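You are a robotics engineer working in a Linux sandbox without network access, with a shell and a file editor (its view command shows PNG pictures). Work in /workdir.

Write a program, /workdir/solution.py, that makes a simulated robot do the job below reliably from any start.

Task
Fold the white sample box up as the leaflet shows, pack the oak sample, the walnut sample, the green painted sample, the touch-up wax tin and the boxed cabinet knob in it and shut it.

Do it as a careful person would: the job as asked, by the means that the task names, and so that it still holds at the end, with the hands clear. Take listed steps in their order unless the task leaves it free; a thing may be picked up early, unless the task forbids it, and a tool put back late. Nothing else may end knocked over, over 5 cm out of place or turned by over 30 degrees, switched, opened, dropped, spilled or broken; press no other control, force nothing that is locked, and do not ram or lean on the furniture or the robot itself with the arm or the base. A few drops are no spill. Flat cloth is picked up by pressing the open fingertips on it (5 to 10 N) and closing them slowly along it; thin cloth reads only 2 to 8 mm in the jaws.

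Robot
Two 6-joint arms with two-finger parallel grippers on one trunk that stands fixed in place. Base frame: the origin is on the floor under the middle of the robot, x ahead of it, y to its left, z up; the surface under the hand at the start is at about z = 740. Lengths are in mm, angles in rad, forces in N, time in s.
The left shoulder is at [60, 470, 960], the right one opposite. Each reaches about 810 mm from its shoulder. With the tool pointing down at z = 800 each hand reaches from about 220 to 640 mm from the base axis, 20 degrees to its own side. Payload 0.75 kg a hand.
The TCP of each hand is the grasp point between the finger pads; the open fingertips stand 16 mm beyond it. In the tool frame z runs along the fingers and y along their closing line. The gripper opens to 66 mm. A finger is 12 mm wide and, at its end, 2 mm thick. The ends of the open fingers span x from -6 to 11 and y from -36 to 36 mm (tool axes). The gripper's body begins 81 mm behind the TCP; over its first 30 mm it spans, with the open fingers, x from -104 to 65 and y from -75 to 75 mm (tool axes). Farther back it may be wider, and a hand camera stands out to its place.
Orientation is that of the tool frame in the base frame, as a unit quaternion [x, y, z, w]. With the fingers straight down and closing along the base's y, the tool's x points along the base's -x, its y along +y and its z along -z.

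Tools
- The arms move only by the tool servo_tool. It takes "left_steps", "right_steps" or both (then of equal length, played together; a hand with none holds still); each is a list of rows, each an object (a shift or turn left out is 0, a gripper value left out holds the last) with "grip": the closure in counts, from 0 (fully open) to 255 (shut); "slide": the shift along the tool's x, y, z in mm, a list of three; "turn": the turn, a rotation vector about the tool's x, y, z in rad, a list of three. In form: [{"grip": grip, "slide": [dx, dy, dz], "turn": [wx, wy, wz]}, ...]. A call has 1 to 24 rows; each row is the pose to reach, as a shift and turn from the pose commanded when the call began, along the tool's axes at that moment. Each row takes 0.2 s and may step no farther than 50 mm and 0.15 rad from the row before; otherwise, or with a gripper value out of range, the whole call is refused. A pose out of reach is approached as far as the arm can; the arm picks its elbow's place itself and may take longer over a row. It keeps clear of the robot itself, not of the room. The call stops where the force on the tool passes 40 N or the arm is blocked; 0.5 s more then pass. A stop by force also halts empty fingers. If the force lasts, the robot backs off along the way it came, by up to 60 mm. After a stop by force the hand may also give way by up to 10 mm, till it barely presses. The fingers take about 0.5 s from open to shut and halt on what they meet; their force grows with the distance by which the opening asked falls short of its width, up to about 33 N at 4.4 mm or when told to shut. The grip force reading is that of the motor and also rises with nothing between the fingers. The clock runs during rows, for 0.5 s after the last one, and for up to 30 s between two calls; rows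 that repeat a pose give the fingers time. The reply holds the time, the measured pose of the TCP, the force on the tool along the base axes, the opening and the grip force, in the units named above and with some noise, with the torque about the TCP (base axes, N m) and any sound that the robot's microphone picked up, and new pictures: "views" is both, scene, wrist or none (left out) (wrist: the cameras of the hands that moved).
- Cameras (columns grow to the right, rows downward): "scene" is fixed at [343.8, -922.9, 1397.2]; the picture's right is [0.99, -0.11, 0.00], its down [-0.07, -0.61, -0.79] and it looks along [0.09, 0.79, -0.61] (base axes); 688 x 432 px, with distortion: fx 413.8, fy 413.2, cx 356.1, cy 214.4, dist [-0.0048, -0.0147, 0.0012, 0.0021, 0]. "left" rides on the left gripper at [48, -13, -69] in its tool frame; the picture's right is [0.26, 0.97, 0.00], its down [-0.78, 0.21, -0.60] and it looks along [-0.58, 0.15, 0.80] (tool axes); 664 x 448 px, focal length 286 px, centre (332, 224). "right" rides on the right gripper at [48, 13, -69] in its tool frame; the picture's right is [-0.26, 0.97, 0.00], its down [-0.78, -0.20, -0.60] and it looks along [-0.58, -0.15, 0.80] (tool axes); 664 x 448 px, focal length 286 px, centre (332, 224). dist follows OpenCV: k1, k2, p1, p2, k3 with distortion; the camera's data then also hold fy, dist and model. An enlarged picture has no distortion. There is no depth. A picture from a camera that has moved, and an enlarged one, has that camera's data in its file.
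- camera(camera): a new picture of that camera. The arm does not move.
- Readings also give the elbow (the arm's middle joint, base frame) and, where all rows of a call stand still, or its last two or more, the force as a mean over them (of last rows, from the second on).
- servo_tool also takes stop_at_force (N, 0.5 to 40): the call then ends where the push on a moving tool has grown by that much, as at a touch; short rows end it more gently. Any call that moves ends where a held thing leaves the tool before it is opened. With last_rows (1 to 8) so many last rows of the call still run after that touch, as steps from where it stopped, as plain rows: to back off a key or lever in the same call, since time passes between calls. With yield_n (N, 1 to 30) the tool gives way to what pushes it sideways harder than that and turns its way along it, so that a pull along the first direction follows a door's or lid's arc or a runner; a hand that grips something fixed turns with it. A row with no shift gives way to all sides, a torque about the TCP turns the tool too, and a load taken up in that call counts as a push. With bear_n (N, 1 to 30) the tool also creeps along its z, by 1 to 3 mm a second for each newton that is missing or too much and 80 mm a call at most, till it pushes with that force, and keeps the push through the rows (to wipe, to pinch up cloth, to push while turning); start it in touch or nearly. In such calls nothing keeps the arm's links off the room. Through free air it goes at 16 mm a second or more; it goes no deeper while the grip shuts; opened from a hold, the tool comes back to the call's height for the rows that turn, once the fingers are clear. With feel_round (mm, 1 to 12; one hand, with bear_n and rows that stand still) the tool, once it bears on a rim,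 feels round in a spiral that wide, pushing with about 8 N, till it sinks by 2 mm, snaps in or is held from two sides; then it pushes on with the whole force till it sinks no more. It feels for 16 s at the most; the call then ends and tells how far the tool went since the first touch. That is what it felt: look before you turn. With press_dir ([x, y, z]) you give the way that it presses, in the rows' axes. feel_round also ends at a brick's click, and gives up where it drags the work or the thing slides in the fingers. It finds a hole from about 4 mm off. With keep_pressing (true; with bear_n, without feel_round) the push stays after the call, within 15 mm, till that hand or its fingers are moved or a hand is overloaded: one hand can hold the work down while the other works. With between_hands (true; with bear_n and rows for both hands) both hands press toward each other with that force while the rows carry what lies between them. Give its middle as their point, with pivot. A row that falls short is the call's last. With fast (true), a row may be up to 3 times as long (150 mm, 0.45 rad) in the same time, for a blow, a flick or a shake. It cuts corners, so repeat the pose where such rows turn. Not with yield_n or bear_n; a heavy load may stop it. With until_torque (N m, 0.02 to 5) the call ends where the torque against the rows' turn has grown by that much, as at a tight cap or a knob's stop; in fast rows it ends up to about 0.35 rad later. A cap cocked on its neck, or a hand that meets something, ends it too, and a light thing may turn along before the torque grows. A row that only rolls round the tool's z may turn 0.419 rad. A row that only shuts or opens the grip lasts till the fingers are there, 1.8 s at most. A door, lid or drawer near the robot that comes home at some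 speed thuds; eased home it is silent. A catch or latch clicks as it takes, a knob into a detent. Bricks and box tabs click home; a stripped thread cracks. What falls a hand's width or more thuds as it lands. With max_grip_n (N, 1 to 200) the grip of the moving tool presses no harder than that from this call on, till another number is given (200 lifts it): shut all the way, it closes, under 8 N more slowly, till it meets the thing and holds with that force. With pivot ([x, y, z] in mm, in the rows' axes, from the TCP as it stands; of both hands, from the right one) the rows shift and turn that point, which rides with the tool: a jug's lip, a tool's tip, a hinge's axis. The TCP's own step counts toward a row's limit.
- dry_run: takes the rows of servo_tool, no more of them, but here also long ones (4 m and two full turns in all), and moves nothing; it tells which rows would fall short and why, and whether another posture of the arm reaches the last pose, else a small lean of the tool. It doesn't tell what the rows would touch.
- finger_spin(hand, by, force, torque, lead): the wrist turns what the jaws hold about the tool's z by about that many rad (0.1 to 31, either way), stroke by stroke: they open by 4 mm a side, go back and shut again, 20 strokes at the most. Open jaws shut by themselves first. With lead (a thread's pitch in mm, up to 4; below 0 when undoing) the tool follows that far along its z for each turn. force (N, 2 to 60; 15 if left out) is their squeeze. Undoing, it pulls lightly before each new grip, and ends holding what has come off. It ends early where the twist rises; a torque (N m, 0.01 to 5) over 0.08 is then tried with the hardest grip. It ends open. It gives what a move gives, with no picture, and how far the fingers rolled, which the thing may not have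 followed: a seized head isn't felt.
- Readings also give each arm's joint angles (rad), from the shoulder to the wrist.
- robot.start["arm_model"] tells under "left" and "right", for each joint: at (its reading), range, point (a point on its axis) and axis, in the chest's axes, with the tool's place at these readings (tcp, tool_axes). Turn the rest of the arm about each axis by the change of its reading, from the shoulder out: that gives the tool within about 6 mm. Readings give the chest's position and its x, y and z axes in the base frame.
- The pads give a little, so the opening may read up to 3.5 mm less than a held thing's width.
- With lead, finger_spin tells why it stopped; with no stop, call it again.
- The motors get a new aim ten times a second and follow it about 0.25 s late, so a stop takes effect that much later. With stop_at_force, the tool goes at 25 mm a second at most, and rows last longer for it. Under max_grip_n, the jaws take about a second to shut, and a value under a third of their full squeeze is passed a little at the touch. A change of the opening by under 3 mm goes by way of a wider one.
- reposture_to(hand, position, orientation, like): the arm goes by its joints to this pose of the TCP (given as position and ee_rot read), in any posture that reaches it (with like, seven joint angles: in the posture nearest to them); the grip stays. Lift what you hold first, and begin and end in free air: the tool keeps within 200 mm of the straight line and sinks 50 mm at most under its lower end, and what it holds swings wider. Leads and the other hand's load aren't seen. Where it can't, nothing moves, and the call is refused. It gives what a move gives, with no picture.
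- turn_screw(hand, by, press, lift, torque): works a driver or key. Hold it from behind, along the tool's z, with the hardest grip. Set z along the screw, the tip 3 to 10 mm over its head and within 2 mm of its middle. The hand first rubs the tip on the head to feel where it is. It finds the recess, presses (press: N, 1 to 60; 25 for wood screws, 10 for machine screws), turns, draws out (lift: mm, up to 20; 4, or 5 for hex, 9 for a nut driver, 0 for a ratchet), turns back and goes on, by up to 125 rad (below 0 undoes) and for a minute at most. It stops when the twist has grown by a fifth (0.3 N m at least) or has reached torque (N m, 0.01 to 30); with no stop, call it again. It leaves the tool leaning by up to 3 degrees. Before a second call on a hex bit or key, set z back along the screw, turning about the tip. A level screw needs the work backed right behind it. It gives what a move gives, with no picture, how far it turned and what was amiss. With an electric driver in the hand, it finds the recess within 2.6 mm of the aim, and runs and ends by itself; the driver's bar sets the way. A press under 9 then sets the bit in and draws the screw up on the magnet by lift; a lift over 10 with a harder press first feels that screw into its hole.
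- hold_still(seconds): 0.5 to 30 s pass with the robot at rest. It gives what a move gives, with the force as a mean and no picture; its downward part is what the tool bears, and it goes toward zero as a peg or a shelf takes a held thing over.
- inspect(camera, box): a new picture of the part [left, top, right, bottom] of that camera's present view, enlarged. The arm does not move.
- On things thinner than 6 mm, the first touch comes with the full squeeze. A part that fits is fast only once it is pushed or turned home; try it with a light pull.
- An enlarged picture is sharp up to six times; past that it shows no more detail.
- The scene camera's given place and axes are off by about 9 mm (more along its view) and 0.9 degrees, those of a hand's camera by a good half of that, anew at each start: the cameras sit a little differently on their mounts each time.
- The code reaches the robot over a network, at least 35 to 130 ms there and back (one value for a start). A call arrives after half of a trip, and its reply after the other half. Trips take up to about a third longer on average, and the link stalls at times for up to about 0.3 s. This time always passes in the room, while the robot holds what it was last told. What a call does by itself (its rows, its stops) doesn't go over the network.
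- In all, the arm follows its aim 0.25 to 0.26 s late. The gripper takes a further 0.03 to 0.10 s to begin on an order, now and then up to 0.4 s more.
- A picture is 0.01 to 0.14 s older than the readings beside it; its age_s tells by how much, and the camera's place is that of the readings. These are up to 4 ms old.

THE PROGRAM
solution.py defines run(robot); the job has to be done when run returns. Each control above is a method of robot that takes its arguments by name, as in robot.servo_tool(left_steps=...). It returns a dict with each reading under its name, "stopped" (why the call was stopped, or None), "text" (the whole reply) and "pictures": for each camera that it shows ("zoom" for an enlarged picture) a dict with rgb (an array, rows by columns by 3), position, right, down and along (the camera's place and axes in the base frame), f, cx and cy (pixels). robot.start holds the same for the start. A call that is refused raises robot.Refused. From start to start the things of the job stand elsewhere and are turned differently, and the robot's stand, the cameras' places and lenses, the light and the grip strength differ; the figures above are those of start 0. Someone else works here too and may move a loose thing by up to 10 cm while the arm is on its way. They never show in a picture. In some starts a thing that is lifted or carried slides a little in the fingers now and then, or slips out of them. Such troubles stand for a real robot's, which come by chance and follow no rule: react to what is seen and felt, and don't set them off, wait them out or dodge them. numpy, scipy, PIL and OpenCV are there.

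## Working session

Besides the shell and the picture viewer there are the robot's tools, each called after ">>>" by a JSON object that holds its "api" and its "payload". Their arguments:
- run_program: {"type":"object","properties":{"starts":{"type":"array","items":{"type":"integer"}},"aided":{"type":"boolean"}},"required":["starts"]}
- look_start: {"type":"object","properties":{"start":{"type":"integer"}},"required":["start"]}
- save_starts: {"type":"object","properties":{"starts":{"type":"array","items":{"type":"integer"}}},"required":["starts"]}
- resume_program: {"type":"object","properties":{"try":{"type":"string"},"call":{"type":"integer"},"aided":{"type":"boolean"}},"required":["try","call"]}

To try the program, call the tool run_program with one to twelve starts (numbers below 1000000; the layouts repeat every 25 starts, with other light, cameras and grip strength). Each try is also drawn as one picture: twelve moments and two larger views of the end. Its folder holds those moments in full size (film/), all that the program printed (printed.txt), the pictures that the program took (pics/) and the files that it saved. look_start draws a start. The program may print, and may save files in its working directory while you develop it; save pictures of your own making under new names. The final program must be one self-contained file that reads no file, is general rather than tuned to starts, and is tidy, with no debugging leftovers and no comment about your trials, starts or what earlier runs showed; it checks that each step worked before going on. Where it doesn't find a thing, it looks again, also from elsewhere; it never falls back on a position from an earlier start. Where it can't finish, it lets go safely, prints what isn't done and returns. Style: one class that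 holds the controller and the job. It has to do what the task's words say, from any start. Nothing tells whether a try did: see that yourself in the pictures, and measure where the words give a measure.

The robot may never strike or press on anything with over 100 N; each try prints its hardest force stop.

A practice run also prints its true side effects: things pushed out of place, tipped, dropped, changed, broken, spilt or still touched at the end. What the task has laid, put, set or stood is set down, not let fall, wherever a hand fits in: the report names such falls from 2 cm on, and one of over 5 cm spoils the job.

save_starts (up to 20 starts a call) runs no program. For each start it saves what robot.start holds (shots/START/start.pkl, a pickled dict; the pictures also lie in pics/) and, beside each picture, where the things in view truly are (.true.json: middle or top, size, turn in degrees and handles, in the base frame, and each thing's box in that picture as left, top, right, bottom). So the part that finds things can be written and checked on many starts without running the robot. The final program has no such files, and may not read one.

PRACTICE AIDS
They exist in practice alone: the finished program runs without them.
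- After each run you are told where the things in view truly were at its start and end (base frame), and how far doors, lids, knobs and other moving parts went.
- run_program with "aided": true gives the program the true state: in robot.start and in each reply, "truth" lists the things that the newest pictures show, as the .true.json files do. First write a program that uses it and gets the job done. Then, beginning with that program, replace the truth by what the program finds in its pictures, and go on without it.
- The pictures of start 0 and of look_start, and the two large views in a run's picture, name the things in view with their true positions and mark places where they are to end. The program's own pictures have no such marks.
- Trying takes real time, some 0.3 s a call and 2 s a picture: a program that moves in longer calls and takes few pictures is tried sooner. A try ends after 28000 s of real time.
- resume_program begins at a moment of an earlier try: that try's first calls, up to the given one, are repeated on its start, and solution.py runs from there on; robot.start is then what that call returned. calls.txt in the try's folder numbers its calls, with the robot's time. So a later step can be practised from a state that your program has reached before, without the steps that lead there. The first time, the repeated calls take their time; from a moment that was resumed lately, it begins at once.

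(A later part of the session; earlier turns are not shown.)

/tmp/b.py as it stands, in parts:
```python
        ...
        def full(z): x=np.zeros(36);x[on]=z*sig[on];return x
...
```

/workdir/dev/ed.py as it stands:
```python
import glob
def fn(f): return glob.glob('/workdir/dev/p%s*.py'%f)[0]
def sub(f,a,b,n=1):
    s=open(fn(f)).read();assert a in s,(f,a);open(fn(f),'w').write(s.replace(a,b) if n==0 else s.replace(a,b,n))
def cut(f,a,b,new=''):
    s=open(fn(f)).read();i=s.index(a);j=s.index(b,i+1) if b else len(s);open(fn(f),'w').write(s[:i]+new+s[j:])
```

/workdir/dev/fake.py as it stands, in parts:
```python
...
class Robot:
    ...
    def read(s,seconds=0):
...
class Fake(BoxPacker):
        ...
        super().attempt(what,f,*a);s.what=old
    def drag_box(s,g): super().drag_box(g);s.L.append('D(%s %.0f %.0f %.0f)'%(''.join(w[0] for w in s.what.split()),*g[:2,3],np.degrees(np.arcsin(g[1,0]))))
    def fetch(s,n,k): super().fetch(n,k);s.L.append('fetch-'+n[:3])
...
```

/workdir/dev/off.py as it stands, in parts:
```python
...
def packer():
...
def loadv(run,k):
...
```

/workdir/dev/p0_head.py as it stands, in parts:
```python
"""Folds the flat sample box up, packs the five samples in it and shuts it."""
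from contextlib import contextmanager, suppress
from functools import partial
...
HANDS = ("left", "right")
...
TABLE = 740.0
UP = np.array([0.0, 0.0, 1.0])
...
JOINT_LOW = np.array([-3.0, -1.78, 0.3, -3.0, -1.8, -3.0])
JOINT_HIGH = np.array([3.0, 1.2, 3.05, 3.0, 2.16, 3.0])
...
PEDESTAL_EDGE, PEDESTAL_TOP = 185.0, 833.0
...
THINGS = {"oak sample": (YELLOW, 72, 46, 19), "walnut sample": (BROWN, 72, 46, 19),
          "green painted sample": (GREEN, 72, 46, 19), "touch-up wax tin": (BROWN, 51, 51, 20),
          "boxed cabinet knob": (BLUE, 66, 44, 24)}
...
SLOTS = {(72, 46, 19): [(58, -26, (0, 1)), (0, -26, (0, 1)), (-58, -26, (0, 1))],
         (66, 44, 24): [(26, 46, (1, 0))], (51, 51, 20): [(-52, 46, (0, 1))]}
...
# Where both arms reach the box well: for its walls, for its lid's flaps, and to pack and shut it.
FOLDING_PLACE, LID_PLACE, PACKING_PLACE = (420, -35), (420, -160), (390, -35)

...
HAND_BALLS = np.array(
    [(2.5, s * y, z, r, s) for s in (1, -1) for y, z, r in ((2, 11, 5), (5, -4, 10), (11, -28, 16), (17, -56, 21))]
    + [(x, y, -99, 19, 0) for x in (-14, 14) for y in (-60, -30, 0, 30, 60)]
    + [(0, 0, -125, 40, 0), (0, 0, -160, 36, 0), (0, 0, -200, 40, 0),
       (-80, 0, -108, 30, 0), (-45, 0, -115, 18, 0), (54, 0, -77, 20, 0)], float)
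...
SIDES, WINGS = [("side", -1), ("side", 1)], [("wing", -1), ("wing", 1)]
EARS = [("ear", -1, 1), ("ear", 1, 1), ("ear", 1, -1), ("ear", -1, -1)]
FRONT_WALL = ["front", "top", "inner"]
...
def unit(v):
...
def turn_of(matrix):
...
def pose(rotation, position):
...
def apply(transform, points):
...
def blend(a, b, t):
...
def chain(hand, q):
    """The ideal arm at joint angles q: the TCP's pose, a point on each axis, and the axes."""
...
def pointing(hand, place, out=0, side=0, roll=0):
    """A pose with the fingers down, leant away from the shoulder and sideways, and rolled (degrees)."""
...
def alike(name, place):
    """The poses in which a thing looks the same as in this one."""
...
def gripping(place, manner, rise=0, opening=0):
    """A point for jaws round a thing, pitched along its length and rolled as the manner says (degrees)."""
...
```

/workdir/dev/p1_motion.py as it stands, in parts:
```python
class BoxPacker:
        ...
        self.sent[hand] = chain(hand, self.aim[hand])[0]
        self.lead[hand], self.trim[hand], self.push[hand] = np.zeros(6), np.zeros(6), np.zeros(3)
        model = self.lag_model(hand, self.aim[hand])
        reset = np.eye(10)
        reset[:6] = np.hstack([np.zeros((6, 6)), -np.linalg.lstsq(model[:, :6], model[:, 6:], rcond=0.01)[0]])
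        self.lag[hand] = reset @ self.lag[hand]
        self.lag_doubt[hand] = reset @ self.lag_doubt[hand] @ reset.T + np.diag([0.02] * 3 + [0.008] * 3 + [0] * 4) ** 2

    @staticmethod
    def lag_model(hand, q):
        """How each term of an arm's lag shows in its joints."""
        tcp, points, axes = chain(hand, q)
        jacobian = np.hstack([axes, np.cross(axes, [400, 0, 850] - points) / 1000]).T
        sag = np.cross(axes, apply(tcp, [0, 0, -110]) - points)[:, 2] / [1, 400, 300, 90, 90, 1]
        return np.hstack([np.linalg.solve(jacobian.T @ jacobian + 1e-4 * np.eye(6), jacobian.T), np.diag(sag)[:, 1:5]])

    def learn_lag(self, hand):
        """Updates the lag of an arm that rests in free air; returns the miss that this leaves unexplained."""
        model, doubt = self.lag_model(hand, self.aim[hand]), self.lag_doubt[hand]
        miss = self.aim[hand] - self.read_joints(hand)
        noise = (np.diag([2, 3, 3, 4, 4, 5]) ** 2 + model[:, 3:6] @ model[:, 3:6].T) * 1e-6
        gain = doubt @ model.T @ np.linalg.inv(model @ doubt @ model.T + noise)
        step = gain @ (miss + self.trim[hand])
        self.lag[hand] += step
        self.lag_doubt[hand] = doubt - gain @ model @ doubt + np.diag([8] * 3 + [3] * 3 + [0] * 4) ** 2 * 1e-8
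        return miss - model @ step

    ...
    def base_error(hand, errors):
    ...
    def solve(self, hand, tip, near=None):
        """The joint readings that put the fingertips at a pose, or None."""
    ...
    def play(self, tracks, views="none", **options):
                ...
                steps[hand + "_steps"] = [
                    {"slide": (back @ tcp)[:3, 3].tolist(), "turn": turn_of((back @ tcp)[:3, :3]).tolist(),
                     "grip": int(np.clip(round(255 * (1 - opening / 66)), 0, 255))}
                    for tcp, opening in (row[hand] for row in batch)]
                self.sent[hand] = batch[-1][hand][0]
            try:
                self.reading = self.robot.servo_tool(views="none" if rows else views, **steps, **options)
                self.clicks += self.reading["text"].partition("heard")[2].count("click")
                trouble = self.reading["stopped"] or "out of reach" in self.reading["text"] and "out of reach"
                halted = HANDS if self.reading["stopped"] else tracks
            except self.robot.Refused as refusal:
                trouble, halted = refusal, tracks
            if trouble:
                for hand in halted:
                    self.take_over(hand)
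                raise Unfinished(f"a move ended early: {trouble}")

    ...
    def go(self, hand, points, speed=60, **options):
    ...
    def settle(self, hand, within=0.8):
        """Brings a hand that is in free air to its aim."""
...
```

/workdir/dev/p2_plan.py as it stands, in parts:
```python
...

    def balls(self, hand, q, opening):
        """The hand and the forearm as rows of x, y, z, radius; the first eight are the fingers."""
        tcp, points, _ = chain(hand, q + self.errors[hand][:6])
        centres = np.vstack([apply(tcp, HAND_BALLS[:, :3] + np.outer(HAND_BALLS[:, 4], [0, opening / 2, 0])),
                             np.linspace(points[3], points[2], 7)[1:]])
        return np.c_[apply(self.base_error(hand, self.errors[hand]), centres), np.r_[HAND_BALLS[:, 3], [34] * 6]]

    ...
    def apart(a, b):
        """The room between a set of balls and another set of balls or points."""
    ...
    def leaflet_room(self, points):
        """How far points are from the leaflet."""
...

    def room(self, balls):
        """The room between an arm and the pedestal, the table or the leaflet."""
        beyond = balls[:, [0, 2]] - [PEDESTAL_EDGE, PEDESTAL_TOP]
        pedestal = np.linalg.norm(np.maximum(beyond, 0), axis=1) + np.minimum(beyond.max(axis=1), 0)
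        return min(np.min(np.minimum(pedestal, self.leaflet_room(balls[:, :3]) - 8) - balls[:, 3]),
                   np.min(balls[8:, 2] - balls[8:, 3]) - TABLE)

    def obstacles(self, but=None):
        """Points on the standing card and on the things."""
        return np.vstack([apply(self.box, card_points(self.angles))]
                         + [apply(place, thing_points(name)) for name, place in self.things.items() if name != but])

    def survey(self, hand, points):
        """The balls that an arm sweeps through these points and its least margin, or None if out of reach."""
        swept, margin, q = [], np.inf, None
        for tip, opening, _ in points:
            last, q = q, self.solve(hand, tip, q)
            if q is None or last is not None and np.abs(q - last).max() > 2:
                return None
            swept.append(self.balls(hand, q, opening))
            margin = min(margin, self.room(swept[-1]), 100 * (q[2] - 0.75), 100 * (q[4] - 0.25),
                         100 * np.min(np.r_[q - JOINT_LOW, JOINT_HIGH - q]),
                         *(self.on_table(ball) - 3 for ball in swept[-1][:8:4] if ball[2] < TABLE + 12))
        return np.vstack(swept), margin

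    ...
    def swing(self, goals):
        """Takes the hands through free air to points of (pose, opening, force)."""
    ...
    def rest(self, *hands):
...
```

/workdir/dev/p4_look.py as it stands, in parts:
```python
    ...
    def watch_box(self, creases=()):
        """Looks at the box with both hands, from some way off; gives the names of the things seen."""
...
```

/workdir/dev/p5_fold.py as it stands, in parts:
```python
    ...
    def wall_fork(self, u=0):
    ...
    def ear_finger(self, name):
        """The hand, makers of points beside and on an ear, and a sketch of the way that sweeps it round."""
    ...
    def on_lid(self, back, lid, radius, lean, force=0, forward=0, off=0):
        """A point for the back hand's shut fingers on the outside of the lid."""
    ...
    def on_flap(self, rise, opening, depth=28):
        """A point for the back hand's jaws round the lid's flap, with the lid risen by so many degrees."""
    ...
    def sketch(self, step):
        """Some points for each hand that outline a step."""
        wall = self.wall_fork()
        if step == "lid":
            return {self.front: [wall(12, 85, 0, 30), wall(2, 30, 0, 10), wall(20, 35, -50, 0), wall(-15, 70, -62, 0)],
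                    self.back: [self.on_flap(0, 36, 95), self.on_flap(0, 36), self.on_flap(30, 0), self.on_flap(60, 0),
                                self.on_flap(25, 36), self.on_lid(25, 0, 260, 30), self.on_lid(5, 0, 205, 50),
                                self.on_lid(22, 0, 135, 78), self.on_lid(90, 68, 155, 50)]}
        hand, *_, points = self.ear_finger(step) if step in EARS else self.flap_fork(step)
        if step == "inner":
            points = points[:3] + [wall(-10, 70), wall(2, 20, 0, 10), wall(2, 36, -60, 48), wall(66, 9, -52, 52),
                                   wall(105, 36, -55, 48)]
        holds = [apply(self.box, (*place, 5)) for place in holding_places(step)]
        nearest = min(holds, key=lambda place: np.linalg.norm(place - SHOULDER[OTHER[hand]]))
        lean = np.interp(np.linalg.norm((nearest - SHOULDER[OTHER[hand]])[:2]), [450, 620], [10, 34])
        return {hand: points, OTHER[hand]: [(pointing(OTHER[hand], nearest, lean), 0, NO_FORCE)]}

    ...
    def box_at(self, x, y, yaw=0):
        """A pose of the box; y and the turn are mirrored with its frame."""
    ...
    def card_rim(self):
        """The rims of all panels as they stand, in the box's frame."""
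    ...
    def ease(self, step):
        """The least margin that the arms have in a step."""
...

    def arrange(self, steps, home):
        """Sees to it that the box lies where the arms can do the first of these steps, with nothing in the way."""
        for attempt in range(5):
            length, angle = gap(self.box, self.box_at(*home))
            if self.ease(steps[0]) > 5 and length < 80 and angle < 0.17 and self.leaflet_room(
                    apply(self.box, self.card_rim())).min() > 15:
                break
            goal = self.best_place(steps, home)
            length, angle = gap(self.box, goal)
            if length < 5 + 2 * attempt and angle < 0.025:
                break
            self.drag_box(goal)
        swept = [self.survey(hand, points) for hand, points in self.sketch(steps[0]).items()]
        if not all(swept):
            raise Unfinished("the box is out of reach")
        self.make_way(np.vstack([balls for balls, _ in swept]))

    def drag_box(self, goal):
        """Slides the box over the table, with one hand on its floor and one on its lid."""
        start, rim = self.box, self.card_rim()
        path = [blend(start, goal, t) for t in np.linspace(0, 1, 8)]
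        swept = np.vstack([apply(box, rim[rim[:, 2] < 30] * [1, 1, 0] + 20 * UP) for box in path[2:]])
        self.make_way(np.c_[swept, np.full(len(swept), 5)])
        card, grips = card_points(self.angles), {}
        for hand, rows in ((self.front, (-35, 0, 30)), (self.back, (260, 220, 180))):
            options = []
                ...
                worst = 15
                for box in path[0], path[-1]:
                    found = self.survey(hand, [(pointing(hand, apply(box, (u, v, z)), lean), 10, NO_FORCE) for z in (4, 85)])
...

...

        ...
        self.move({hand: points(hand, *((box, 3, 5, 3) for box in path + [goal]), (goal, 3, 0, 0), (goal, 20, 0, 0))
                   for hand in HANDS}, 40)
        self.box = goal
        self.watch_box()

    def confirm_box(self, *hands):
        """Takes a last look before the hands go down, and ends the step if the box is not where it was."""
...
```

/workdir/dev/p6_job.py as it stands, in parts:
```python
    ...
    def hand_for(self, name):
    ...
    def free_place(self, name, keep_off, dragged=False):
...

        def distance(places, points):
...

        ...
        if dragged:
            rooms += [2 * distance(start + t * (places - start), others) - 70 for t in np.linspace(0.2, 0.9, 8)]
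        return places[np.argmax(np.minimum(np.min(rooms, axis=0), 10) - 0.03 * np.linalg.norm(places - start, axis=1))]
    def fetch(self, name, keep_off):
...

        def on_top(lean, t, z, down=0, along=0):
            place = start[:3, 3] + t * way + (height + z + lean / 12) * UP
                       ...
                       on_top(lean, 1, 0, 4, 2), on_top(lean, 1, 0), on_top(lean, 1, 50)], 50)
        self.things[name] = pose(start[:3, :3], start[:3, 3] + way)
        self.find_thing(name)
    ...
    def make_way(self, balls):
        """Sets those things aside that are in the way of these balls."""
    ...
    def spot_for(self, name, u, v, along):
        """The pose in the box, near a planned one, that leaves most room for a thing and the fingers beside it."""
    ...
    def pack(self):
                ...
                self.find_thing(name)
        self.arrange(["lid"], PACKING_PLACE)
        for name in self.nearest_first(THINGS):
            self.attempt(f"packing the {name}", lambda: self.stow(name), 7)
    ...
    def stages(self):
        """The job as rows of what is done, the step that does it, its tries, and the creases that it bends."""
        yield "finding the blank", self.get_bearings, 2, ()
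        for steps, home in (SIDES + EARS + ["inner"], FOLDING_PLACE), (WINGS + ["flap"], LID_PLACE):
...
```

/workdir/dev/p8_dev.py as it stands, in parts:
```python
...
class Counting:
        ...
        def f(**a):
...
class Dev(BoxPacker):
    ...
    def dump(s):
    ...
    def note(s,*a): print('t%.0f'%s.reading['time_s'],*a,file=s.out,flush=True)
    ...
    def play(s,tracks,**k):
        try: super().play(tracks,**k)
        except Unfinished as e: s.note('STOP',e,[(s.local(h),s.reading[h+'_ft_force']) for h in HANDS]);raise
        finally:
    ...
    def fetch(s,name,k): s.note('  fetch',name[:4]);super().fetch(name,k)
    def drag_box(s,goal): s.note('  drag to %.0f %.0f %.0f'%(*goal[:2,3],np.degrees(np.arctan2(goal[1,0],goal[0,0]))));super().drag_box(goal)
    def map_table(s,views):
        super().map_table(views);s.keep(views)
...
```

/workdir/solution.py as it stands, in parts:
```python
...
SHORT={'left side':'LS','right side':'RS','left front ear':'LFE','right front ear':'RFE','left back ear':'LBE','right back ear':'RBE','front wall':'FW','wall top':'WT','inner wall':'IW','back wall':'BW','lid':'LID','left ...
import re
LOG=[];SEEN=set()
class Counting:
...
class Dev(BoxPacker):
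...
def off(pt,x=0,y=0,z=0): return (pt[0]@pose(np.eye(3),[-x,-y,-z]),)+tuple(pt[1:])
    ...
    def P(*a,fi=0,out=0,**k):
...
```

```bash
cd /workdir/dev; python3 - <<'E'
exec(open('/workdir/dev/ed.py').read())
cut(5,'self.back: [self.on_flap(0, 36, 95)','        hand, *_, points','''self.back: [self.on_flap(60, 0), self.on_flap(25, 36), self.on_flap(0, 36, 95), self.on_flap(0, 36),
                                self.on_lid(90, 68, 155, 50), self.on_lid(25, 0, 260, 30), self.on_lid(5, 0, 205, 50),
                                self.on_lid(22, 0, 135, 78), self.on_lid(88, 10, 145, 78)]}
''')
sub(5,'self.ease(steps[0]) > 5 and','self.ease(steps[0]) > 3 and')
E
cat > fa.sh <<'E'
#!/bin/bash
cd /workdir/dev; export OMP_NUM_THREADS=1; (python3 fake.py 0 1 2 3 4 5 6 7 8 9 10 11 12 > /tmp/a.txt 2>&1 &  python3 fake.py 13 14 15 16 17 18 19 20 21 22 23 24 > /tmp/b.txt 2>&1; wait); cat /tmp/a.txt /tmp/b.txt | grep -v "^The box is" | sed 's/D([^)]*)/D/g' | cut -c1-${1:-250}
E
chmod +x fa.sh; ./fa.sh
```

```text
<string>:114: RuntimeWarning: invalid value encountered in divide
0 sim 587 cpu 14 park-tou10 D D D D wal0 gre0 box10 tou0 oak20f 
1 sim 588 cpu 12 D park-wal0 D D D tou0 oak0 box10 wal0 gre0 
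2 sim 602 cpu 13 D D D D park-tou0 tou0 wal0 box10 oak0 fetch-gre gre0 room/green painted /fetch:-27
3 sim 582 cpu 14 park-box0 D D D D oak0 wal0 box10 tou0 gre20 
4 sim 674 cpu 18 park-oak0 park-wal38 D D D D D D D tou0 oak0 wal0 box10 gre20f 
Traceback (most recent call last):
  File "/workdir/dev/fake.py", line 60, in <module>
    r=Robot();s=Fake(r);r.p=s;s.layout=n;s.W={};s.L=[];t=time.time();s.run()
                                                                     ~~~~~^^
  File "<string>", line 1575, in run
  File "/workdir/dev/fake.py", line 54, in attempt
    super().attempt(what,f,*a);s.what=old
    ~~~~~~~~~~~~~~~^^^^^^^^^^^
  File "<string>", line 1547, in attempt
  File "/workdir/dev/fake.py", line 52, in f
    try: return step()
                ~~~~^^
  File "<string>", line 1454, in pack
  File "/workdir/dev/fake.py", line 54, in attempt
    super().attempt(what,f,*a);s.what=old
    ~~~~~~~~~~~~~~~^^^^^^^^^^^
  File "<string>", line 1547, in attempt
  File "/workdir/dev/fake.py", line 52, in f
    try: return step()
                ~~~~^^
  File "<string>", line 1454, in <lambda>
  File "<string>", line 1444, in stow
  File "<string>", line 1400, in move_thing
  File "/workdir/dev/fake.py", line 56, in fetch
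    def fetch(s,n,k): super().fetch(n,k);s.L.append('fetch-'+n[:3])
                      ~~~~~~~~~~~~~^^^^^
  File "<string>", line 1333, in fetch
  File "<string>", line 471, in go
  File "<string>", line 468, in move
  File "/workdir/dev/fake.py", line 38, in play
    super().play(tracks,**k)
    ~~~~~~~~~~~~^^^^^^^^^^^^
  File "<string>", line 424, in play
ValueError: cannot convert float NaN to integer
13 sim 637 cpu 14 D park-oak0 park-gre0 D D D park-box0 oak0 box10 tou0 gre0 fetch-wal wal0 
14 sim 586 cpu 11 park-box0 D D D D oak0 tou0 wal0 gre0 box10 
15 sim 568 cpu 13 D D D D gre0 oak0 wal0 tou20 fetch-box box10 room/boxed cabinet /fetch:-11
16 sim 578 cpu 13 park-wal0 D D D D tou0 wal0 gre0 oak0 box10 
17 sim 582 cpu 14 park-wal0 D D D D wal0 tou0 oak0 gre20 box10 
18 sim 591 cpu 12 park-box0 park-tou10 D D D D wal0 tou0 box10 oak0 gre20 
19 sim 620 cpu 12 park-box0 D D D D park-box0 oak0 box10 wal0 tou0 gre0 
20 sim 640 cpu 13 park-oak0 park-box0 park-wal0 D D D D oak0 tou0 box10 wal0 fetch-gre gre0 
21 sim 586 cpu 13 park-tou0 D D D D gre0 tou0 oak0 box10 wal20 
22 sim 630 cpu 11 park-tou0 park-box0 D D D D park-tou0 tou0 wal0 box10 oak0 fetch-gre gre0 room/green painted /fetch:-27
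23 sim 590 cpu 10 park-tou0 D D D D oak0 tou0 box10 wal10 fetch-gre gre0 
24 sim 583 cpu 11 park-box0 D D D D oak0 box10 gre0 tou0 wal10 
```

```bash
cd /workdir/dev; cat > /tmp/t.py <<'E'
exec(open('/workdir/dev/off.py').read())
s=packer();s.angles.update({k:90 for k in SIDES+EARS+WINGS+FRONT_WALL},flap=62)
for m,ys in((1,(-35,)),(-1,(-35,0,30))):
  for y in ys:
    s.box=pose(np.diag([1.,m,1]),0);s.box=s.box_at(390,y);O=s.obstacles();print('m',m,'y',y)
    for name,h in(('oak sample','right'),('boxed cabinet knob','left'),('touch-up wax tin','left')):
        for sl in SLOTS[THINGS[name][1:]]:
            g=s.spot_for(name,*sl);out=[]
            for p in(0,10,20,30,38):
                F=[s.survey(h,[gripping(G,(p,f),z,THINGS[name][2]+6) for z in(0,72)]) for G in alike(name,g) for f in(0,180)]
                F=[(min(f[1],3*s.apart(f[0],O)+15),f[1],s.apart(f[0],O)) for f in F if f]
                out.append('%d/%d'%max(F)[1:] if F else 'X')
            print('  ',name[:3],apply(np.linalg.inv(s.box),g[:3,3])[:2],*out)
E
python3 /tmp/t.py
```

```text
m 1 y -35
   oak [ 58. -26.] 16/1 29/1 35/1 38/-2 30/-6
   oak [  0. -26.] 35/42 43/31 39/20 28/9 28/0
   oak [-58. -26.] 44/1 47/1 23/1 17/-2 19/-6
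   box [26. 42.] -6/11 17/17 26/15 28/26 28/18
   tou [-52.  46.] 31/6 41/6 37/3 21/-1 18/-9
m -1 y -35
   oak [ 58. -26.] X X X 6/-3 13/-5
   oak [  0. -26.] X -21/37 16/36 24/27 26/35
   oak [-58. -26.] -25/1 16/1 30/1 30/-3 19/-5
   box [26. 42.] -24/11 6/17 21/15 24/26 24/18
   tou [-52.  46.] 24/4 35/6 33/15 33/18 30/20
m -1 y 0
   oak [ 58. -26.] X X 6/1 19/-3 22/-5
   oak [  0. -26.] -24/25 15/37 28/36 33/27 29/35
   oak [-58. -26.] 15/1 30/1 39/1 24/-3 17/-5
   box [26. 42.] X X -6/15 10/26 13/18
   tou [-52.  46.] -7/4 24/6 33/3 24/18 24/20
m -1 y 30
   oak [ 58. -26.] X 1/1 22/1 27/-3 28/-5
   oak [  0. -26.] 9/25 29/37 36/36 33/38 27/35
   oak [-58. -26.] 30/1 40/1 36/1 21/-3 17/-5
   box [26. 42.] X X X X X
   tou [-52.  46.] X 0/5 24/3 29/0 15/20
```

```bash
cd /workdir/dev; python3 - <<'E'
exec(open('/workdir/dev/ed.py').read())
sub(5,'def arrange(self, steps, home):','def arrange(self, steps, home, within=80):')
sub(5,'length < 80 and angle < 0.17','length < within and angle < within / 450')
sub(5,'''            self.drag_box(goal)
''','''            path, rim = [blend(self.box, goal, t) for t in np.linspace(0, 1, 8)], self.card_rim()
            swept = np.vstack([apply(box, rim[rim[:, 2] < 30] * [1, 1, 0] + 20 * UP) for box in path[2:]])
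            self.make_way(np.c_[swept, np.full(len(swept), 5)])
            if self.angles["front"] > 80 and self.clicks >= 2:
                self.tow_box(path)
            else:
                self.drag_box(path)
            self.box = goal
            self.watch_box()
''')
cut(5,'    def drag_box(self, goal):','        card, grips =','''    def tow_box(self, path):
        """Slides the box along a path, with one hand that grips its front wall."""
        hand, wall = self.front, self.wall_fork()
        self.rest(self.back)
        self.swing({hand: wall(31, 110)})
        self.confirm_box(hand)
        self.go(hand, [wall(12, 85, 0, 30), wall(12, 35, 0, 30), *[wall(2, 35, 0, 10, opening=0)] * 4], max_grip_n=15)
        self.box = path[-1]
        self.go(hand, [wall(2, 35, 0, 10, opening=0)] * 2 + [wall(12, 35, 0, 30)] * 2, 80)

    def drag_box(self, path):
        """Slides the blank along a path, with one hand on its floor and one on its lid."""
        start, goal = path[0], path[-1]
''')
sub(5,'''                   for hand in HANDS}, 40)
        self.box = goal
        self.watch_box()
''','''                   for hand in HANDS}, 40)
''')
sub(5,'for box in path[0], path[-1]:','for box in start, goal:')
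sub(6,'''            rooms += [2 * distance(''','''            rooms += [np.linalg.norm(places - start, axis=1) - 30]
            rooms += [2 * distance(''')
cut(6,'        def on_top(lean','        self.things[name] = pose(start[:3, :3], start[:3, 3] + way)','''        def on_top(manner, *stations):
            return [(pointing(hand, start[:3, 3] + t * way + (height + z + manner[0] / 12) * UP, *manner), 0,
                     along * unit(way) - down * UP) for t, z, down, along in stations]

        def worth(manner):
            margin = self.margin(hand, on_top(manner, (0, 50, 0, 0), (0, 0, 0, 0), (1, 0, 0, 0)))
            return min(margin, 12) - np.abs(manner).sum() / 100

        best = max(product(range(0, 66, 5), (-20, 0, 20), (-90, 0, 90)), key=worth)
        self.swing({hand: on_top(best, (0, 50, 0, 0))[0]})
        self.go(hand, on_top(best, (0, 10, 0, 0), (0, 0, 0, 0), (0, 0, 4, 0), (0.05, 0, 4, 2), (1, 0, 4, 2),
                             (1, 0, 0, 0), (1, 50, 0, 0)), 50)
''')
sub(6,'''        self.arrange(["lid"], PACKING_PLACE)
        for name''','''        over_lid = sum(self.hand_for(name) == self.back for name in THINGS) > 2
        self.arrange(["lid"], (PACKING_PLACE[0], PACKING_PLACE[1] + 30 * over_lid), 15)
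        for name''')
sub(6,'self.get_bearings, 2','self.get_bearings, 3')
sub(0,'(420, -160), (390, -35)','(420, -140), (386, -35)')
sub(8,'''    def drag_box(s,goal): s.note('  drag to %.0f %.0f %.0f'%(*goal[:2,3],np.degrees(np.arctan2(goal[1,0],goal[0,0]))));super().drag_box(goal)
''','''    def drag_box(s,p): s.note('  drag to %.0f %.0f %.0f'%(*p[-1][:2,3],np.degrees(np.arcsin(p[-1][1,0]))));super().drag_box(p)
    def tow_box(s,p): s.note('  tow to %.0f %.0f %.0f'%(*p[-1][:2,3],np.degrees(np.arcsin(p[-1][1,0]))));super().tow_box(p)
''')
E
sed -i "s/def drag_box(s,g): super().drag_box(g);/def tow_box(s,g): super().tow_box(g);s.L.append('T')\n    def drag_box(s,g): super().drag_box(g);g=g[-1];/" fake.py; ./fa.sh 200 | sed 's/sim [0-9]* cpu [0-9]* //; s/park-/p-/g' | grep -E "^5 |:|Stop|Err|File"
./mk.sh <<'E'
def run(robot):
    s=Dev(robot);s.limit=2;s.run()
E
```

```text
2 D D T T T p-tou0 tou0 wal0 box10 oak0 fetch-gre gre0 room/green painted /fetch:-35
5 p-oak20 D p-box0 D T T p-oak0 oak20f tou10 wal10 fetch-box fetch-box box38 gre0 
6 D p-gre0 D p-oak0 T T T wal0 tou0 gre0 oak0 fetch-box box10 room/boxed cabinet /fetch:-16
9 p-box0 D p-oak0 D T T T oak0 box10 wal0 tou0 fetch-gre gre0 room/green painted /fetch:-19
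10 D p-oak0 p-gre0 D T T T oak0 tou0 gre0 box10 fetch-wal wal0 room/walnut sample/fetch:-63
22 p-tou0 p-box0 D D T T T p-tou0 tou0 wal0 box10 oak0 fetch-gre gre0 room/green painted /fetch:-36
```

>>> {"api": "run_program", "payload": {"starts": [13], "aided": true}}

```text
start 13: the program ran to its end; ended at 270 s after 147 calls; force stops 0; side effects: sample box is still touched; picture: runs/068_start13/film.png
truly, at the start (base frame, mm): white sample box middle [402.0, -26.0, 741.0], turned 0.0 degrees; oak sample middle [318.0, -321.0, 749.0], turned 34.0 degrees; white sample box inside top [402.0, -24.0, 743.0], turned 0.0 degrees; walnut sample middle [674.0, -273.0, 749.0], turned -25.0 degrees; green painted sample middle [477.0, -297.0, 749.0], turned 20.0 degrees; touch-up wax tin middle [464.0, 543.0, 750.0], turned -27.0 degrees; boxed cabinet knob middle [399.0, 433.0, 752.0], turned 70.0 degrees; white sample box left front ear middle [263.0, -143.0, 741.0], turned to -0.0 degrees (shut 90.0, open 0.0); white sample box front wall middle [402.0, -145.0, 741.0], turned to -0.0 degrees (shut 90.0, open 0.0); white sample box wall top middle [402.0, -176.0, 741.0], turned to -0.0 degrees (shut 90.0, open 0.0); white sample box lid middle [402.0, 208.0, 741.0], turned to 0.0 degrees (shut 90.0, open 0.0); white sample box inner wall middle [402.0, -206.0, 741.0], turned to -0.0 degrees (shut 90.0, open 0.0); white sample box left lid wing middle [274.0, 211.0, 741.0], turned to 0.0 degrees (shut 90.0, open 0.0); white sample box left side middle [263.0, -26.0, 741.0], turned to 0.0 degrees (shut 90.0, open 0.0); white sample box back wall middle [402.0, 94.0, 741.0], turned to -0.0 degrees (shut 90.0, open 0.0); white sample box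 lid flap middle [402.0, 317.0, 741.0], turned to 0.0 degrees (shut 90.0, open 0.0)
truly, at the end (base frame, mm): white sample box middle [370.0, -84.0, 741.0], turned -6.0 degrees; oak sample middle [334.0, -414.0, 749.0], turned 45.0 degrees; white sample box inside top [370.0, -82.0, 743.0], turned -6.0 degrees; walnut sample middle [674.0, -273.0, 749.0], turned -25.0 degrees; green painted sample middle [476.0, -405.0, 749.0], turned 0.0 degrees; touch-up wax tin middle [464.0, 543.0, 750.0], turned -27.0 degrees; boxed cabinet knob middle [399.0, 433.0, 752.0], turned 70.0 degrees; white sample box left back ear middle [254.0, 41.0, 769.0], turned to -36.5 degrees (shut 90.0, open 0.0); white sample box front wall middle [357.0, -202.0, 742.0], turned to 0.1 degrees (shut 90.0, open 0.0); white sample box wall top middle [353.0, -233.0, 742.0], turned to 0.0 degrees (shut 90.0, open 0.0); white sample box right front ear middle [476.0, -213.0, 768.0], turned to -12.3 degrees (shut 90.0, open 0.0); white sample box left side middle [259.0, -72.0, 769.0], turned to 90.4 degrees (shut 90.0, open 0.0); white sample box right side middle [483.0, -96.0, 769.0], turned to 85.1 degrees (shut 90.0, open 0.0); white sample box inner wall middle [350.0, -263.0, 742.0], turned to 0.0 degrees (shut 90.0, open 0.0); white sample box back wall middle [383.0, 35.0, 742.0], turned to -0.0 degrees (shut 90.0, open 0.0); white sample box left lid wing middle [268.0, 165.0, 742.0], turned to 0.1 degrees (shut 90.0, open 0.0)
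truly, parts that move: white sample box left front ear turns from 90 (shut) to 0 (open) degrees: -0 at the start, -69.7 to -0 on the way, -36.5 at the end; white sample box front wall turns from 90 (shut) to 0 (open) degrees: -0 at the start, -0 to 0.2 on the way, 0.1 at the end; white sample box wall top turns from 90 (shut) to 0 (open) degrees: -0 at the start, -0 to -0 on the way, 0 at the end; white sample box lid turns from 90 (shut) to 0 (open) degrees: 0 at the start, -0.3 to 0 on the way, 0 at the end; white sample box inner wall turns from 90 (shut) to 0 (open) degrees: -0 at the start, -0 to -0 on the way, 0 at the end; white sample box left lid wing turns from 90 (shut) to 0 (open) degrees: 0 at the start, 0 to 0.2 on the way, 0.1 at the end; white sample box left side turns from 90 (shut) to 0 (open) degrees: 0 at the start, 0 to 158.3 on the way, 90.4 at the end; white sample box back wall turns from 90 (shut) to 0 (open) degrees: -0 at the start, -0 to 0.2 on the way, -0 at the end
```

```bash
cd /workdir; cat > dev/n.sh <<'E'
#!/bin/bash
# n.sh [run-glob] [egrep pattern]
cd /workdir; d=$(ls -d runs/${1:-*}* | tail -1); sed 's/  */ /g; s/\[ /[/g; s/ \]/]/g' $d/notes.txt | grep -E "${2:-.}" | cut -c1-${W:-170}
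E
dev/n.sh; cat runs/068*/printed.txt
```

```text
t0 > finding the blank #1
t68 v3 get_b oak 321 -321 err [3.1 -0.1 0.8]; waln 679 -270 err [4.7 3.3 8.3]; gree 481 -296 err ?; touc 464 547 err [0. 4.2 0.]; boxe 398 435 err [-0.6 2.2 -1.1]
t68 > folding the near side #2
t68 drag to 426 -35 -0
t78 v4 confi box 403 -27 0.2 err 1.0 -0.8 0.2 ag 148/156
t88 v5 watch box 425 -35 0.0 err 0.4 -0.5 0.2 ag 198/207
t92 v6 confi box 425 -35 -0.0 err 0.5 -1.1 0.1 ag 96/98
t111 v7 pry box 428 -35 0.9 err 0.8 -1.2 0.2 ag 80/85
t122 #3 fold_flap box 428 -35 0.9 err -4.0 -1.6 -1.2 LS10/158 LFE0/-70 LBE0/-70
t128 v8 watch box 433 -34 2.6 err 1.0 -0.4 0.4 LS92/91 LFE-37/-37 LBE-36/-37 ag 207/222
t128 > folding the far side #4
t128 >> setting the oak sample aside #4
t132 carry oak (0, 0) [321.1 -321.1] [336. -416.]
t135 v9 carry oak 321 -321 err [2.6 -0.4 0.3]; waln 675 -271 err [1.4 2.3 9.3]
t150 v10 find_ oak 337 -414 err [2.8 0.3 1.6]; waln 678 -270 err [4.3 3.1 11.4]
t150 >> setting the green painted sample aside #4
t150 carry gree (0, 0) [479. -295.8] [480. -404.]
t153 v11 carry gree 479 -297 err [2.5 0.4 -0.]
t169 v12 find_ gree 480 -405 err [3.7 0.5 -0.1]
t169 drag to 384 -80 -0
t174 v13 confi box 433 -34 2.6 err 1.0 -0.3 0.3 ag 148/151
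t185 v14 watch box 397 -72 1.1 err 1.5 -0.7 0.3 ag 183/201
t185 drag to 384 -80 -0
t190 v15 confi box 396 -72 1.0 err 1.0 -0.8 0.3 ag 145/151
t201 v16 watch box 385 -80 0.1 err 1.0 -1.0 0.4 ag 177/202
t205 v17 confi box 385 -80 -0.1 err 1.0 -0.6 0.3 ag 76/77
t226 v18 pry box 380 -81 -2.2 err 1.0 -0.7 0.1 ag 76/79
t236 #5 fold_flap box 380 -81 -2.2 err 9.8 2.7 4.0 RS10/148 RFE0/-30 RBE0/-30
t243 v19 watch box 371 -85 -5.9 err 1.0 -0.9 0.2 RS85/? RFE-12/? RBE-12/? ag 193/207
t243 > folding the near back ear #6
t249 v20 confi box 372 -84 -5.7 err 1.8 -0.3 0.4 ag 74/81
t253 STOP a move ended early: out of reach [(array([-121. , 105. , 11.2]), [-0.3, -0.3, 2.8]), (array([38.9, -76. , 5.2]), [-3.0, -2.0, 21.3])]
t253 !! folding the near back ear a move ended early: out of reach
t253 #7 trouble box 372 -84 -5.7 err 1.8 -0.3 0.4
t262 v21 watch box 371 -85 -5.9 err 0.7 -0.8 0.3 LBE-37/-36 ag 188/202
t262 > folding the near back ear #8
t266 v22 confi box 371 -84 -5.7 err 1.4 -0.3 0.5 ag 77/82
t270 STOP a move ended early: out of reach [(array([-121.2, 106.5, 11.2]), [0.2, -0.3, 2.7]), (array([39.3, -76.2, 5.3]), [-1.1, -1.6, 21.5])]
t270 !! folding the near back ear a move ended early: out of reach
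t270 #9 trouble box 371 -84 -5.7 err 1.4 -0.3 0.5
```

```bash
cd /workdir; grep -n -i "reach" runs/068*/calls.txt | cut -c1-500 | head -3; tail -4 runs/068*/calls.txt | cut -c1-300; grep -h -i "reach" runs/0[0-6]*/notes.txt | cut -c1-330 | sort | uniq | head -8; cat > /tmp/t.py <<'E'
exec(open('/workdir/dev/off.py').read())
s,V,X=loadv(68,20);h,b,on,sk=s.ear_finger(EARS[0])
for p in sk[:2]+[b(150,130,8)]+sk[2:]:
    q=s.solve(h,p[0]);print(q,round(s.room(s.balls(h,q,60))))
E
python3 /tmp/t.py
```

```text
144 266.1 s servo_tool
145 268.4 s servo_tool
146 270.1 s servo_tool
147 270.1 s inspect
TEXT left hand out of reach, approached as far as the arm can: row 1 (row 1: the arm would meet the robot's body; short by 4.0 mm and 0.017 rad)
TEXT left hand out of reach, approached as far as the arm can: row 4 (row 4: the arm would meet the other arm; short by 7.0 mm and 0.035 rad)
TEXT right hand out of reach, approached as far as the arm can: row 1 (row 1: joint 5 at its end (1 is at the shoulder); short by 12.0 mm and 0.122 rad) right joints allow a turn about the tool's z of: [2.269, -3.665]
TEXT right hand out of reach, approached as far as the arm can: row 1 (row 1: joint 5 at its end (1 is at the shoulder); short by 13.0 mm and 0.07 rad) right joints allow a turn about the tool's z of: [1.92, -4.189]
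TEXT right hand out of reach, approached as far as the arm can: row 1 (row 1: joint 5 at its end (1 is at the shoulder); short by 28.0 mm and 0.07 rad) right joints allow a turn about the tool's z of: [2.269, -3.665]
TEXT right hand out of reach, approached as far as the arm can: row 1 (row 1: joint 5 at its end (1 is at the shoulder); short by 31.0 mm and 0.122 rad) right joints allow a turn about the tool's z of: [2.269, -3.665]
TEXT right hand out of reach, approached as far as the arm can: row 1 (row 1: joint 5 at its end (1 is at the shoulder); short by 33.0 mm and 0.105 rad) right joints allow a turn about the tool's z of: [2.269, -3.665]
TEXT right hand out of reach, approached as far as the arm can: row 1 (row 1: joint 5 at its end (1 is at the shoulder); short by 34.0 mm and 0.122 rad) right joints allow a turn about the tool's z of: [2.269, -3.665]
[-1.12  0.47  1.69 -0.11  0.76  0.74] 35
[-1.12  0.63  1.72 -0.16  0.58  0.81] 12
[-1.08  0.59  1.82 -0.2   0.53  0.88] 15
[-1.02  0.61  1.77 -0.2   0.57  0.94] 38
[-0.97  0.7   1.59 -0.18  0.67  0.96] 65
[-1.    0.81  1.35 -0.14  0.78  0.88] 65
[-1.08  0.86  1.25 -0.11  0.82  0.77] 65
[-1.14  0.65  1.54 -0.11  0.73  0.72] 23
```

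```bash
cd /workdir/dev; python3 - <<'E'
exec(open('/workdir/dev/ed.py').read())
sub(8,"for h in HANDS]);raise","for h in HANDS],*['\\n'+l for l in s.reading['text'].splitlines() if 'reach' in l]);raise")
E
./mk.sh 68 6 <<'E'
def run(robot):
    s=Dev(robot);rng=np.random.default_rng(0);out=[]
    def probe(h,tips,o):
        back=np.linalg.inv(s.sent[h]);Q=[s.solve(h,t) for t in tips]
        if any(q is None or q[4]<.2 for q in Q): return
        T=[back@chain(h,q)[0] for q in Q]
        try: r=robot.dry_run(**{h+'_steps':[{'slide':t[:3,3].tolist(),'turn':turn_of(t[:3,:3]).tolist()} for t in T]})
        except robot.Refused as e: s.note(e);return
        out.append((h,Q,r['text']));pickle.dump(out,open('probe.pkl','wb'))
    s.rest('right');h,b,on,sk=s.ear_finger(EARS[0]);s.swing({h:sk[0]});s.settle(h)
    probe(h,[b(100,105,85)[0]]+[b(u,105,8)[0] for u in range(110,170,3)],60);s.note(out[-1][2]);s.note(s.sent[h][:3,3]-chain(h,s.aim[h])[0][:3,3])
    for k in range(90):
        m=(rng.uniform(-5,35),rng.uniform(-15,15),rng.uniform(-150,150));y=rng.uniform(-20,400);z=TABLE+rng.uniform(0,40)
        xs=np.arange(400,150,-3.);P=[pointing(h,np.array([x,y,z]),*m) for x in xs];R=[(lambda q:s.room(s.balls(h,q,60)) if q is not None else 99)(s.solve(h,p)) for p in P]
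        i=int(np.argmax(np.array(R)<-12))
        if i>22: probe(h,[pointing(h,np.array([xs[i-22],y,z+100]),*m)]+P[i-22:i],60)
E
```

```text
resume runs/068_start13 call 130
```

>>> {"api": "resume_program", "payload": {"try": "068_start13", "call": 130, "aided": true}}

```text
start 13: the program ran to its end; ended at 258 s after 70 calls; force stops 0; side effects: none; picture: runs/069_start13/film.png
truly, at the start (base frame, mm): white sample box middle [402.0, -26.0, 741.0], turned 0.0 degrees; oak sample middle [318.0, -321.0, 749.0], turned 34.0 degrees; white sample box inside top [402.0, -24.0, 743.0], turned 0.0 degrees; walnut sample middle [674.0, -273.0, 749.0], turned -25.0 degrees; green painted sample middle [477.0, -297.0, 749.0], turned 20.0 degrees; touch-up wax tin middle [464.0, 543.0, 750.0], turned -27.0 degrees; boxed cabinet knob middle [399.0, 433.0, 752.0], turned 70.0 degrees; white sample box left front ear middle [263.0, -143.0, 741.0], turned to -0.0 degrees (shut 90.0, open 0.0); white sample box front wall middle [402.0, -145.0, 741.0], turned to -0.0 degrees (shut 90.0, open 0.0); white sample box wall top middle [402.0, -176.0, 741.0], turned to -0.0 degrees (shut 90.0, open 0.0); white sample box lid middle [402.0, 208.0, 741.0], turned to 0.0 degrees (shut 90.0, open 0.0); white sample box inner wall middle [402.0, -206.0, 741.0], turned to -0.0 degrees (shut 90.0, open 0.0); white sample box left lid wing middle [274.0, 211.0, 741.0], turned to 0.0 degrees (shut 90.0, open 0.0); white sample box left side middle [263.0, -26.0, 741.0], turned to 0.0 degrees (shut 90.0, open 0.0); white sample box back wall middle [402.0, 94.0, 741.0], turned to -0.0 degrees (shut 90.0, open 0.0); white sample box lid flap middle [402.0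, 317.0, 741.0], turned to 0.0 degrees (shut 90.0, open 0.0)
truly, at the end (base frame, mm): white sample box middle [370.0, -84.0, 741.0], turned -6.0 degrees; oak sample middle [334.0, -414.0, 749.0], turned 45.0 degrees; white sample box inside top [371.0, -82.0, 743.0], turned -6.0 degrees; walnut sample middle [674.0, -273.0, 749.0], turned -25.0 degrees; green painted sample middle [476.0, -405.0, 749.0], turned 0.0 degrees; touch-up wax tin middle [464.0, 543.0, 750.0], turned -27.0 degrees; boxed cabinet knob middle [399.0, 433.0, 752.0], turned 70.0 degrees; white sample box left back ear middle [254.0, 41.0, 769.0], turned to -36.5 degrees (shut 90.0, open 0.0); white sample box left side middle [260.0, -72.0, 769.0], turned to 90.5 degrees (shut 90.0, open 0.0); white sample box back wall middle [383.0, 35.0, 742.0], turned to 0.0 degrees (shut 90.0, open 0.0); white sample box left lid wing middle [268.0, 165.0, 742.0], turned to 0.1 degrees (shut 90.0, open 0.0); white sample box lid middle [396.0, 148.0, 742.0], turned to -0.0 degrees (shut 90.0, open 0.0); white sample box left front ear middle [230.0, -181.0, 769.0], turned to -36.6 degrees (shut 90.0, open 0.0); white sample box right back ear middle [502.0, 19.0, 768.0], turned to -12.2 degrees (shut 90.0, open 0.0); white sample box right side middle [484.0, -96.0, 769.0], turned to 85.2 degrees (shut 90.0, open 0.0); white sample box front wall middle [358.0, -203.0, 742.0], turned to 0.0 degrees (shut 90.0, open 0.0)
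truly, parts that move: white sample box left front ear turns from 90 (shut) to 0 (open) degrees: -0 at the start, -69.7 to -0 on the way, -36.6 at the end; white sample box front wall turns from 90 (shut) to 0 (open) degrees: -0 at the start, -0 to 0.2 on the way, 0 at the end; white sample box wall top turns from 90 (shut) to 0 (open) degrees: -0 at the start, -0 to -0 on the way, 0 at the end; white sample box lid turns from 90 (shut) to 0 (open) degrees: 0 at the start, -0.3 to 0 on the way, -0 at the end; white sample box inner wall turns from 90 (shut) to 0 (open) degrees: -0 at the start, -0 to -0 on the way, 0 at the end; white sample box left lid wing turns from 90 (shut) to 0 (open) degrees: 0 at the start, 0 to 0.2 on the way, 0.1 at the end; white sample box left side turns from 90 (shut) to 0 (open) degrees: 0 at the start, 0 to 158.3 on the way, 90.5 at the end; white sample box back wall turns from 90 (shut) to 0 (open) degrees: -0 at the start, -0 to 0.2 on the way, 0 at the end
```

```bash
cd /workdir; W=700 dev/n.sh
```

```text
t252 left hand would fall short: row 20, 21 (row 20: the arm would meet the robot's body; short by 5.0 mm and 0.0 rad; no clear posture reaches the last pose from here; it does with the tool turned by [0.07, 0.244, -0.07] rad about the base axes)
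t252 [2.5 -4.1 10.5]
```

```bash
cd /workdir; cat > /tmp/t.py <<'E'
exec(open('/workdir/dev/off.py').read())
s,V,X=loadv(68,20);P=pickle.load(open('/workdir/runs/069_start13/probe.pkl','rb'));rows=[]
E=s.errors['left'].copy()
for h,Q,t in P:
    m=re.search(r'short: row (\d+).*?: (.*?); short by ([\d.]+)',t)
    i=int(m[1])-1 if m else len(Q)-1
    def rm(e):
        s.errors[h]=e;b=s.balls(h,Q[i],60);be=b[:,[0,2]]-[PEDESTAL_EDGE,PEDESTAL_TOP]
        p=np.linalg.norm(np.maximum(be,0),axis=1)+np.minimum(be.max(1),0)-b[:,3];return p.min(),p.argmin(),be[p.argmin()]
    r=rm(E*0);rows.append((r[1],round(r[0]),round(rm(E)[0]),'x%d z%d'%tuple(r[2]),m[3] if m and 'body' in m[2] else '-'))
print(len(P));print('; '.join('%d: %d %d %s %s'%r for r in sorted(rows)))
E
python3 /tmp/t.py
```

```text
64
1: 80 87 x75 z47 -; 2: 80 83 x80 z52 -; 2: 86 96 x76 z67 -; 3: -15 -9 x5 z0 4.0; 3: -14 -10 x3 z6 3.0; 3: -14 -6 x6 z-9 3.0; 3: -12 -10 x9 z-3 -; 3: -12 -8 x9 z-1 4.0; 3: -12 -4 x8 z-6 3.0; 3: -12 -4 x9 z-11 4.0; 3: -11 -6 x9 z-14 5.0; 3: -10 -3 x11 z-23 5.0; 3: -9 -9 x12 z0 -; 3: -9 -1 x12 z-19 6.0; 3: -8 -6 x12 z4 3.0; 3: -7 -2 x14 z-19 3.0; 3: -7 3 x14 z-14 5.0; 3: -7 6 x14 z-4 5.0; 3: -6 3 x15 z-17 3.0; 3: -6 9 x15 z-7 5.0; 3: -5 -5 x16 z-10 5.0; 3: 90 97 x72 z83 -; 6: -13 -5 x3 z-13 5.0; 6: -11 -4 x5 z-14 6.0; 7: -16 -5 x4 z-2 5.0; 7: -15 -8 x6 z-6 4.0; 7: -14 -7 x6 z-7 6.0; 7: -11 -10 x10 z-1 4.0; 7: -11 -2 x9 z-20 5.0; 7: -10 -5 x10 z-9 5.0; 7: -10 -3 x5 z8 4.0; 7: -10 -2 x9 z6 4.0; 7: -8 -2 x8 z9 4.0; 7: -7 -9 x14 z-15 -; 7: -6 -2 x15 z-17 5.0; 7: -6 -2 x9 z11 4.0; 8: -18 -7 x0 z0 3.0; 8: 15 18 x30 z14 -; 12: -19 -10 x0 z-1 -; 13: -21 -1 x-1 z-7 3.0; 13: -4 -1 x-6 z14 4.0; 17: -21 -10 x-1 z-7 -; 17: -19 -11 x-3 z0 6.0; 17: -18 -10 x-1 z1 -; 17: 37 45 x56 z0 -; 17: 44 50 x62 z-6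 -; 21: -14 -10 x-25 z16 4.0; 21: -13 -7 x-34 z17 4.0; 21: -11 2 x18 z2 6.0; 21: -10 3 x9 z16 5.0; 21: -8 -2 x1 z21 -; 21: -7 -3 x-43 z22 4.0; 21: 8 23 x31 z20 -; 21: 13 19 x-16 z42 -; 21: 86 93 x-16 z115 -; 23: -22 -11 x-1 z-4 -; 23: -18 -11 x-4 z1 -; 23: -18 -6 x1 z-7 5.0; 23: -17 -10 x3 z-2 -; 23: -16 -9 x4 z-7 3.0; 23: -14 -11 x-16 z5 4.0; 23: -13 -10 x-24 z7 4.0; 23: -13 -10 x-42 z6 4.0; 23: -10 -9 x-24 z10 6.0
```

```bash
cd /workdir/dev; python3 - <<'E'
exec(open('/workdir/dev/ed.py').read())
sub(0,'from contextlib','import re\nfrom contextlib')
sub(1,'''                trouble = self.reading["stopped"] or "out of reach" in self.reading["text"] and "out of reach"
''','''                ended_short = re.search(rf"out of reach[^(]*\\b{len(batch)} \\(", self.reading["text"])
                trouble = self.reading["stopped"] or ended_short and "out of reach"
''')
cut(2,'    def balls(self','    @staticmethod','''    def balls(self, hand, q, opening, as_read=False):
        """The hand and the forearm as rows of x, y, z, radius; the first eight are the fingers."""
        errors = np.zeros(18) if as_read else self.errors[hand]
        tcp, points, _ = chain(hand, q + errors[:6])
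        centres = np.vstack([apply(tcp, HAND_BALLS[:, :3] + np.outer(HAND_BALLS[:, 4], [0, opening / 2, 0])),
                             np.linspace(points[3], points[2], 7)[1:]])
        return np.c_[apply(self.base_error(hand, errors), centres), np.r_[HAND_BALLS[:, 3], [34] * 6]]

''')
cut(2,'    def room(self, balls)','    def obstacles','''    @staticmethod
    def pedestal_room(balls):
        beyond = balls[:, [0, 2]] - [PEDESTAL_EDGE, PEDESTAL_TOP]
        return np.min(np.linalg.norm(np.maximum(beyond, 0), axis=1) + np.minimum(beyond.max(axis=1), 0) - balls[:, 3])

    def room(self, balls):
        """The room between an arm and the pedestal, the table or the leaflet."""
        return min(self.pedestal_room(balls), np.min(self.leaflet_room(balls[:, :3]) - balls[:, 3]) - 8,
                   np.min(balls[8:, 2] - balls[8:, 3]) - TABLE)

''')
sub(2,'''                         100 * np.min(np.r_[q - JOINT_LOW, JOINT_HIGH - q]),
''','''                         100 * np.min(np.r_[q - JOINT_LOW, JOINT_HIGH - q]),
                         self.pedestal_room(self.balls(hand, q, opening, as_read=True)) - 2,
''')
E
./mk.sh 68 6 <<'E'
def run(robot):
    s=Dev(robot);s.limit=2;s.run()
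E
```

```text
resume runs/068_start13 call 130
```

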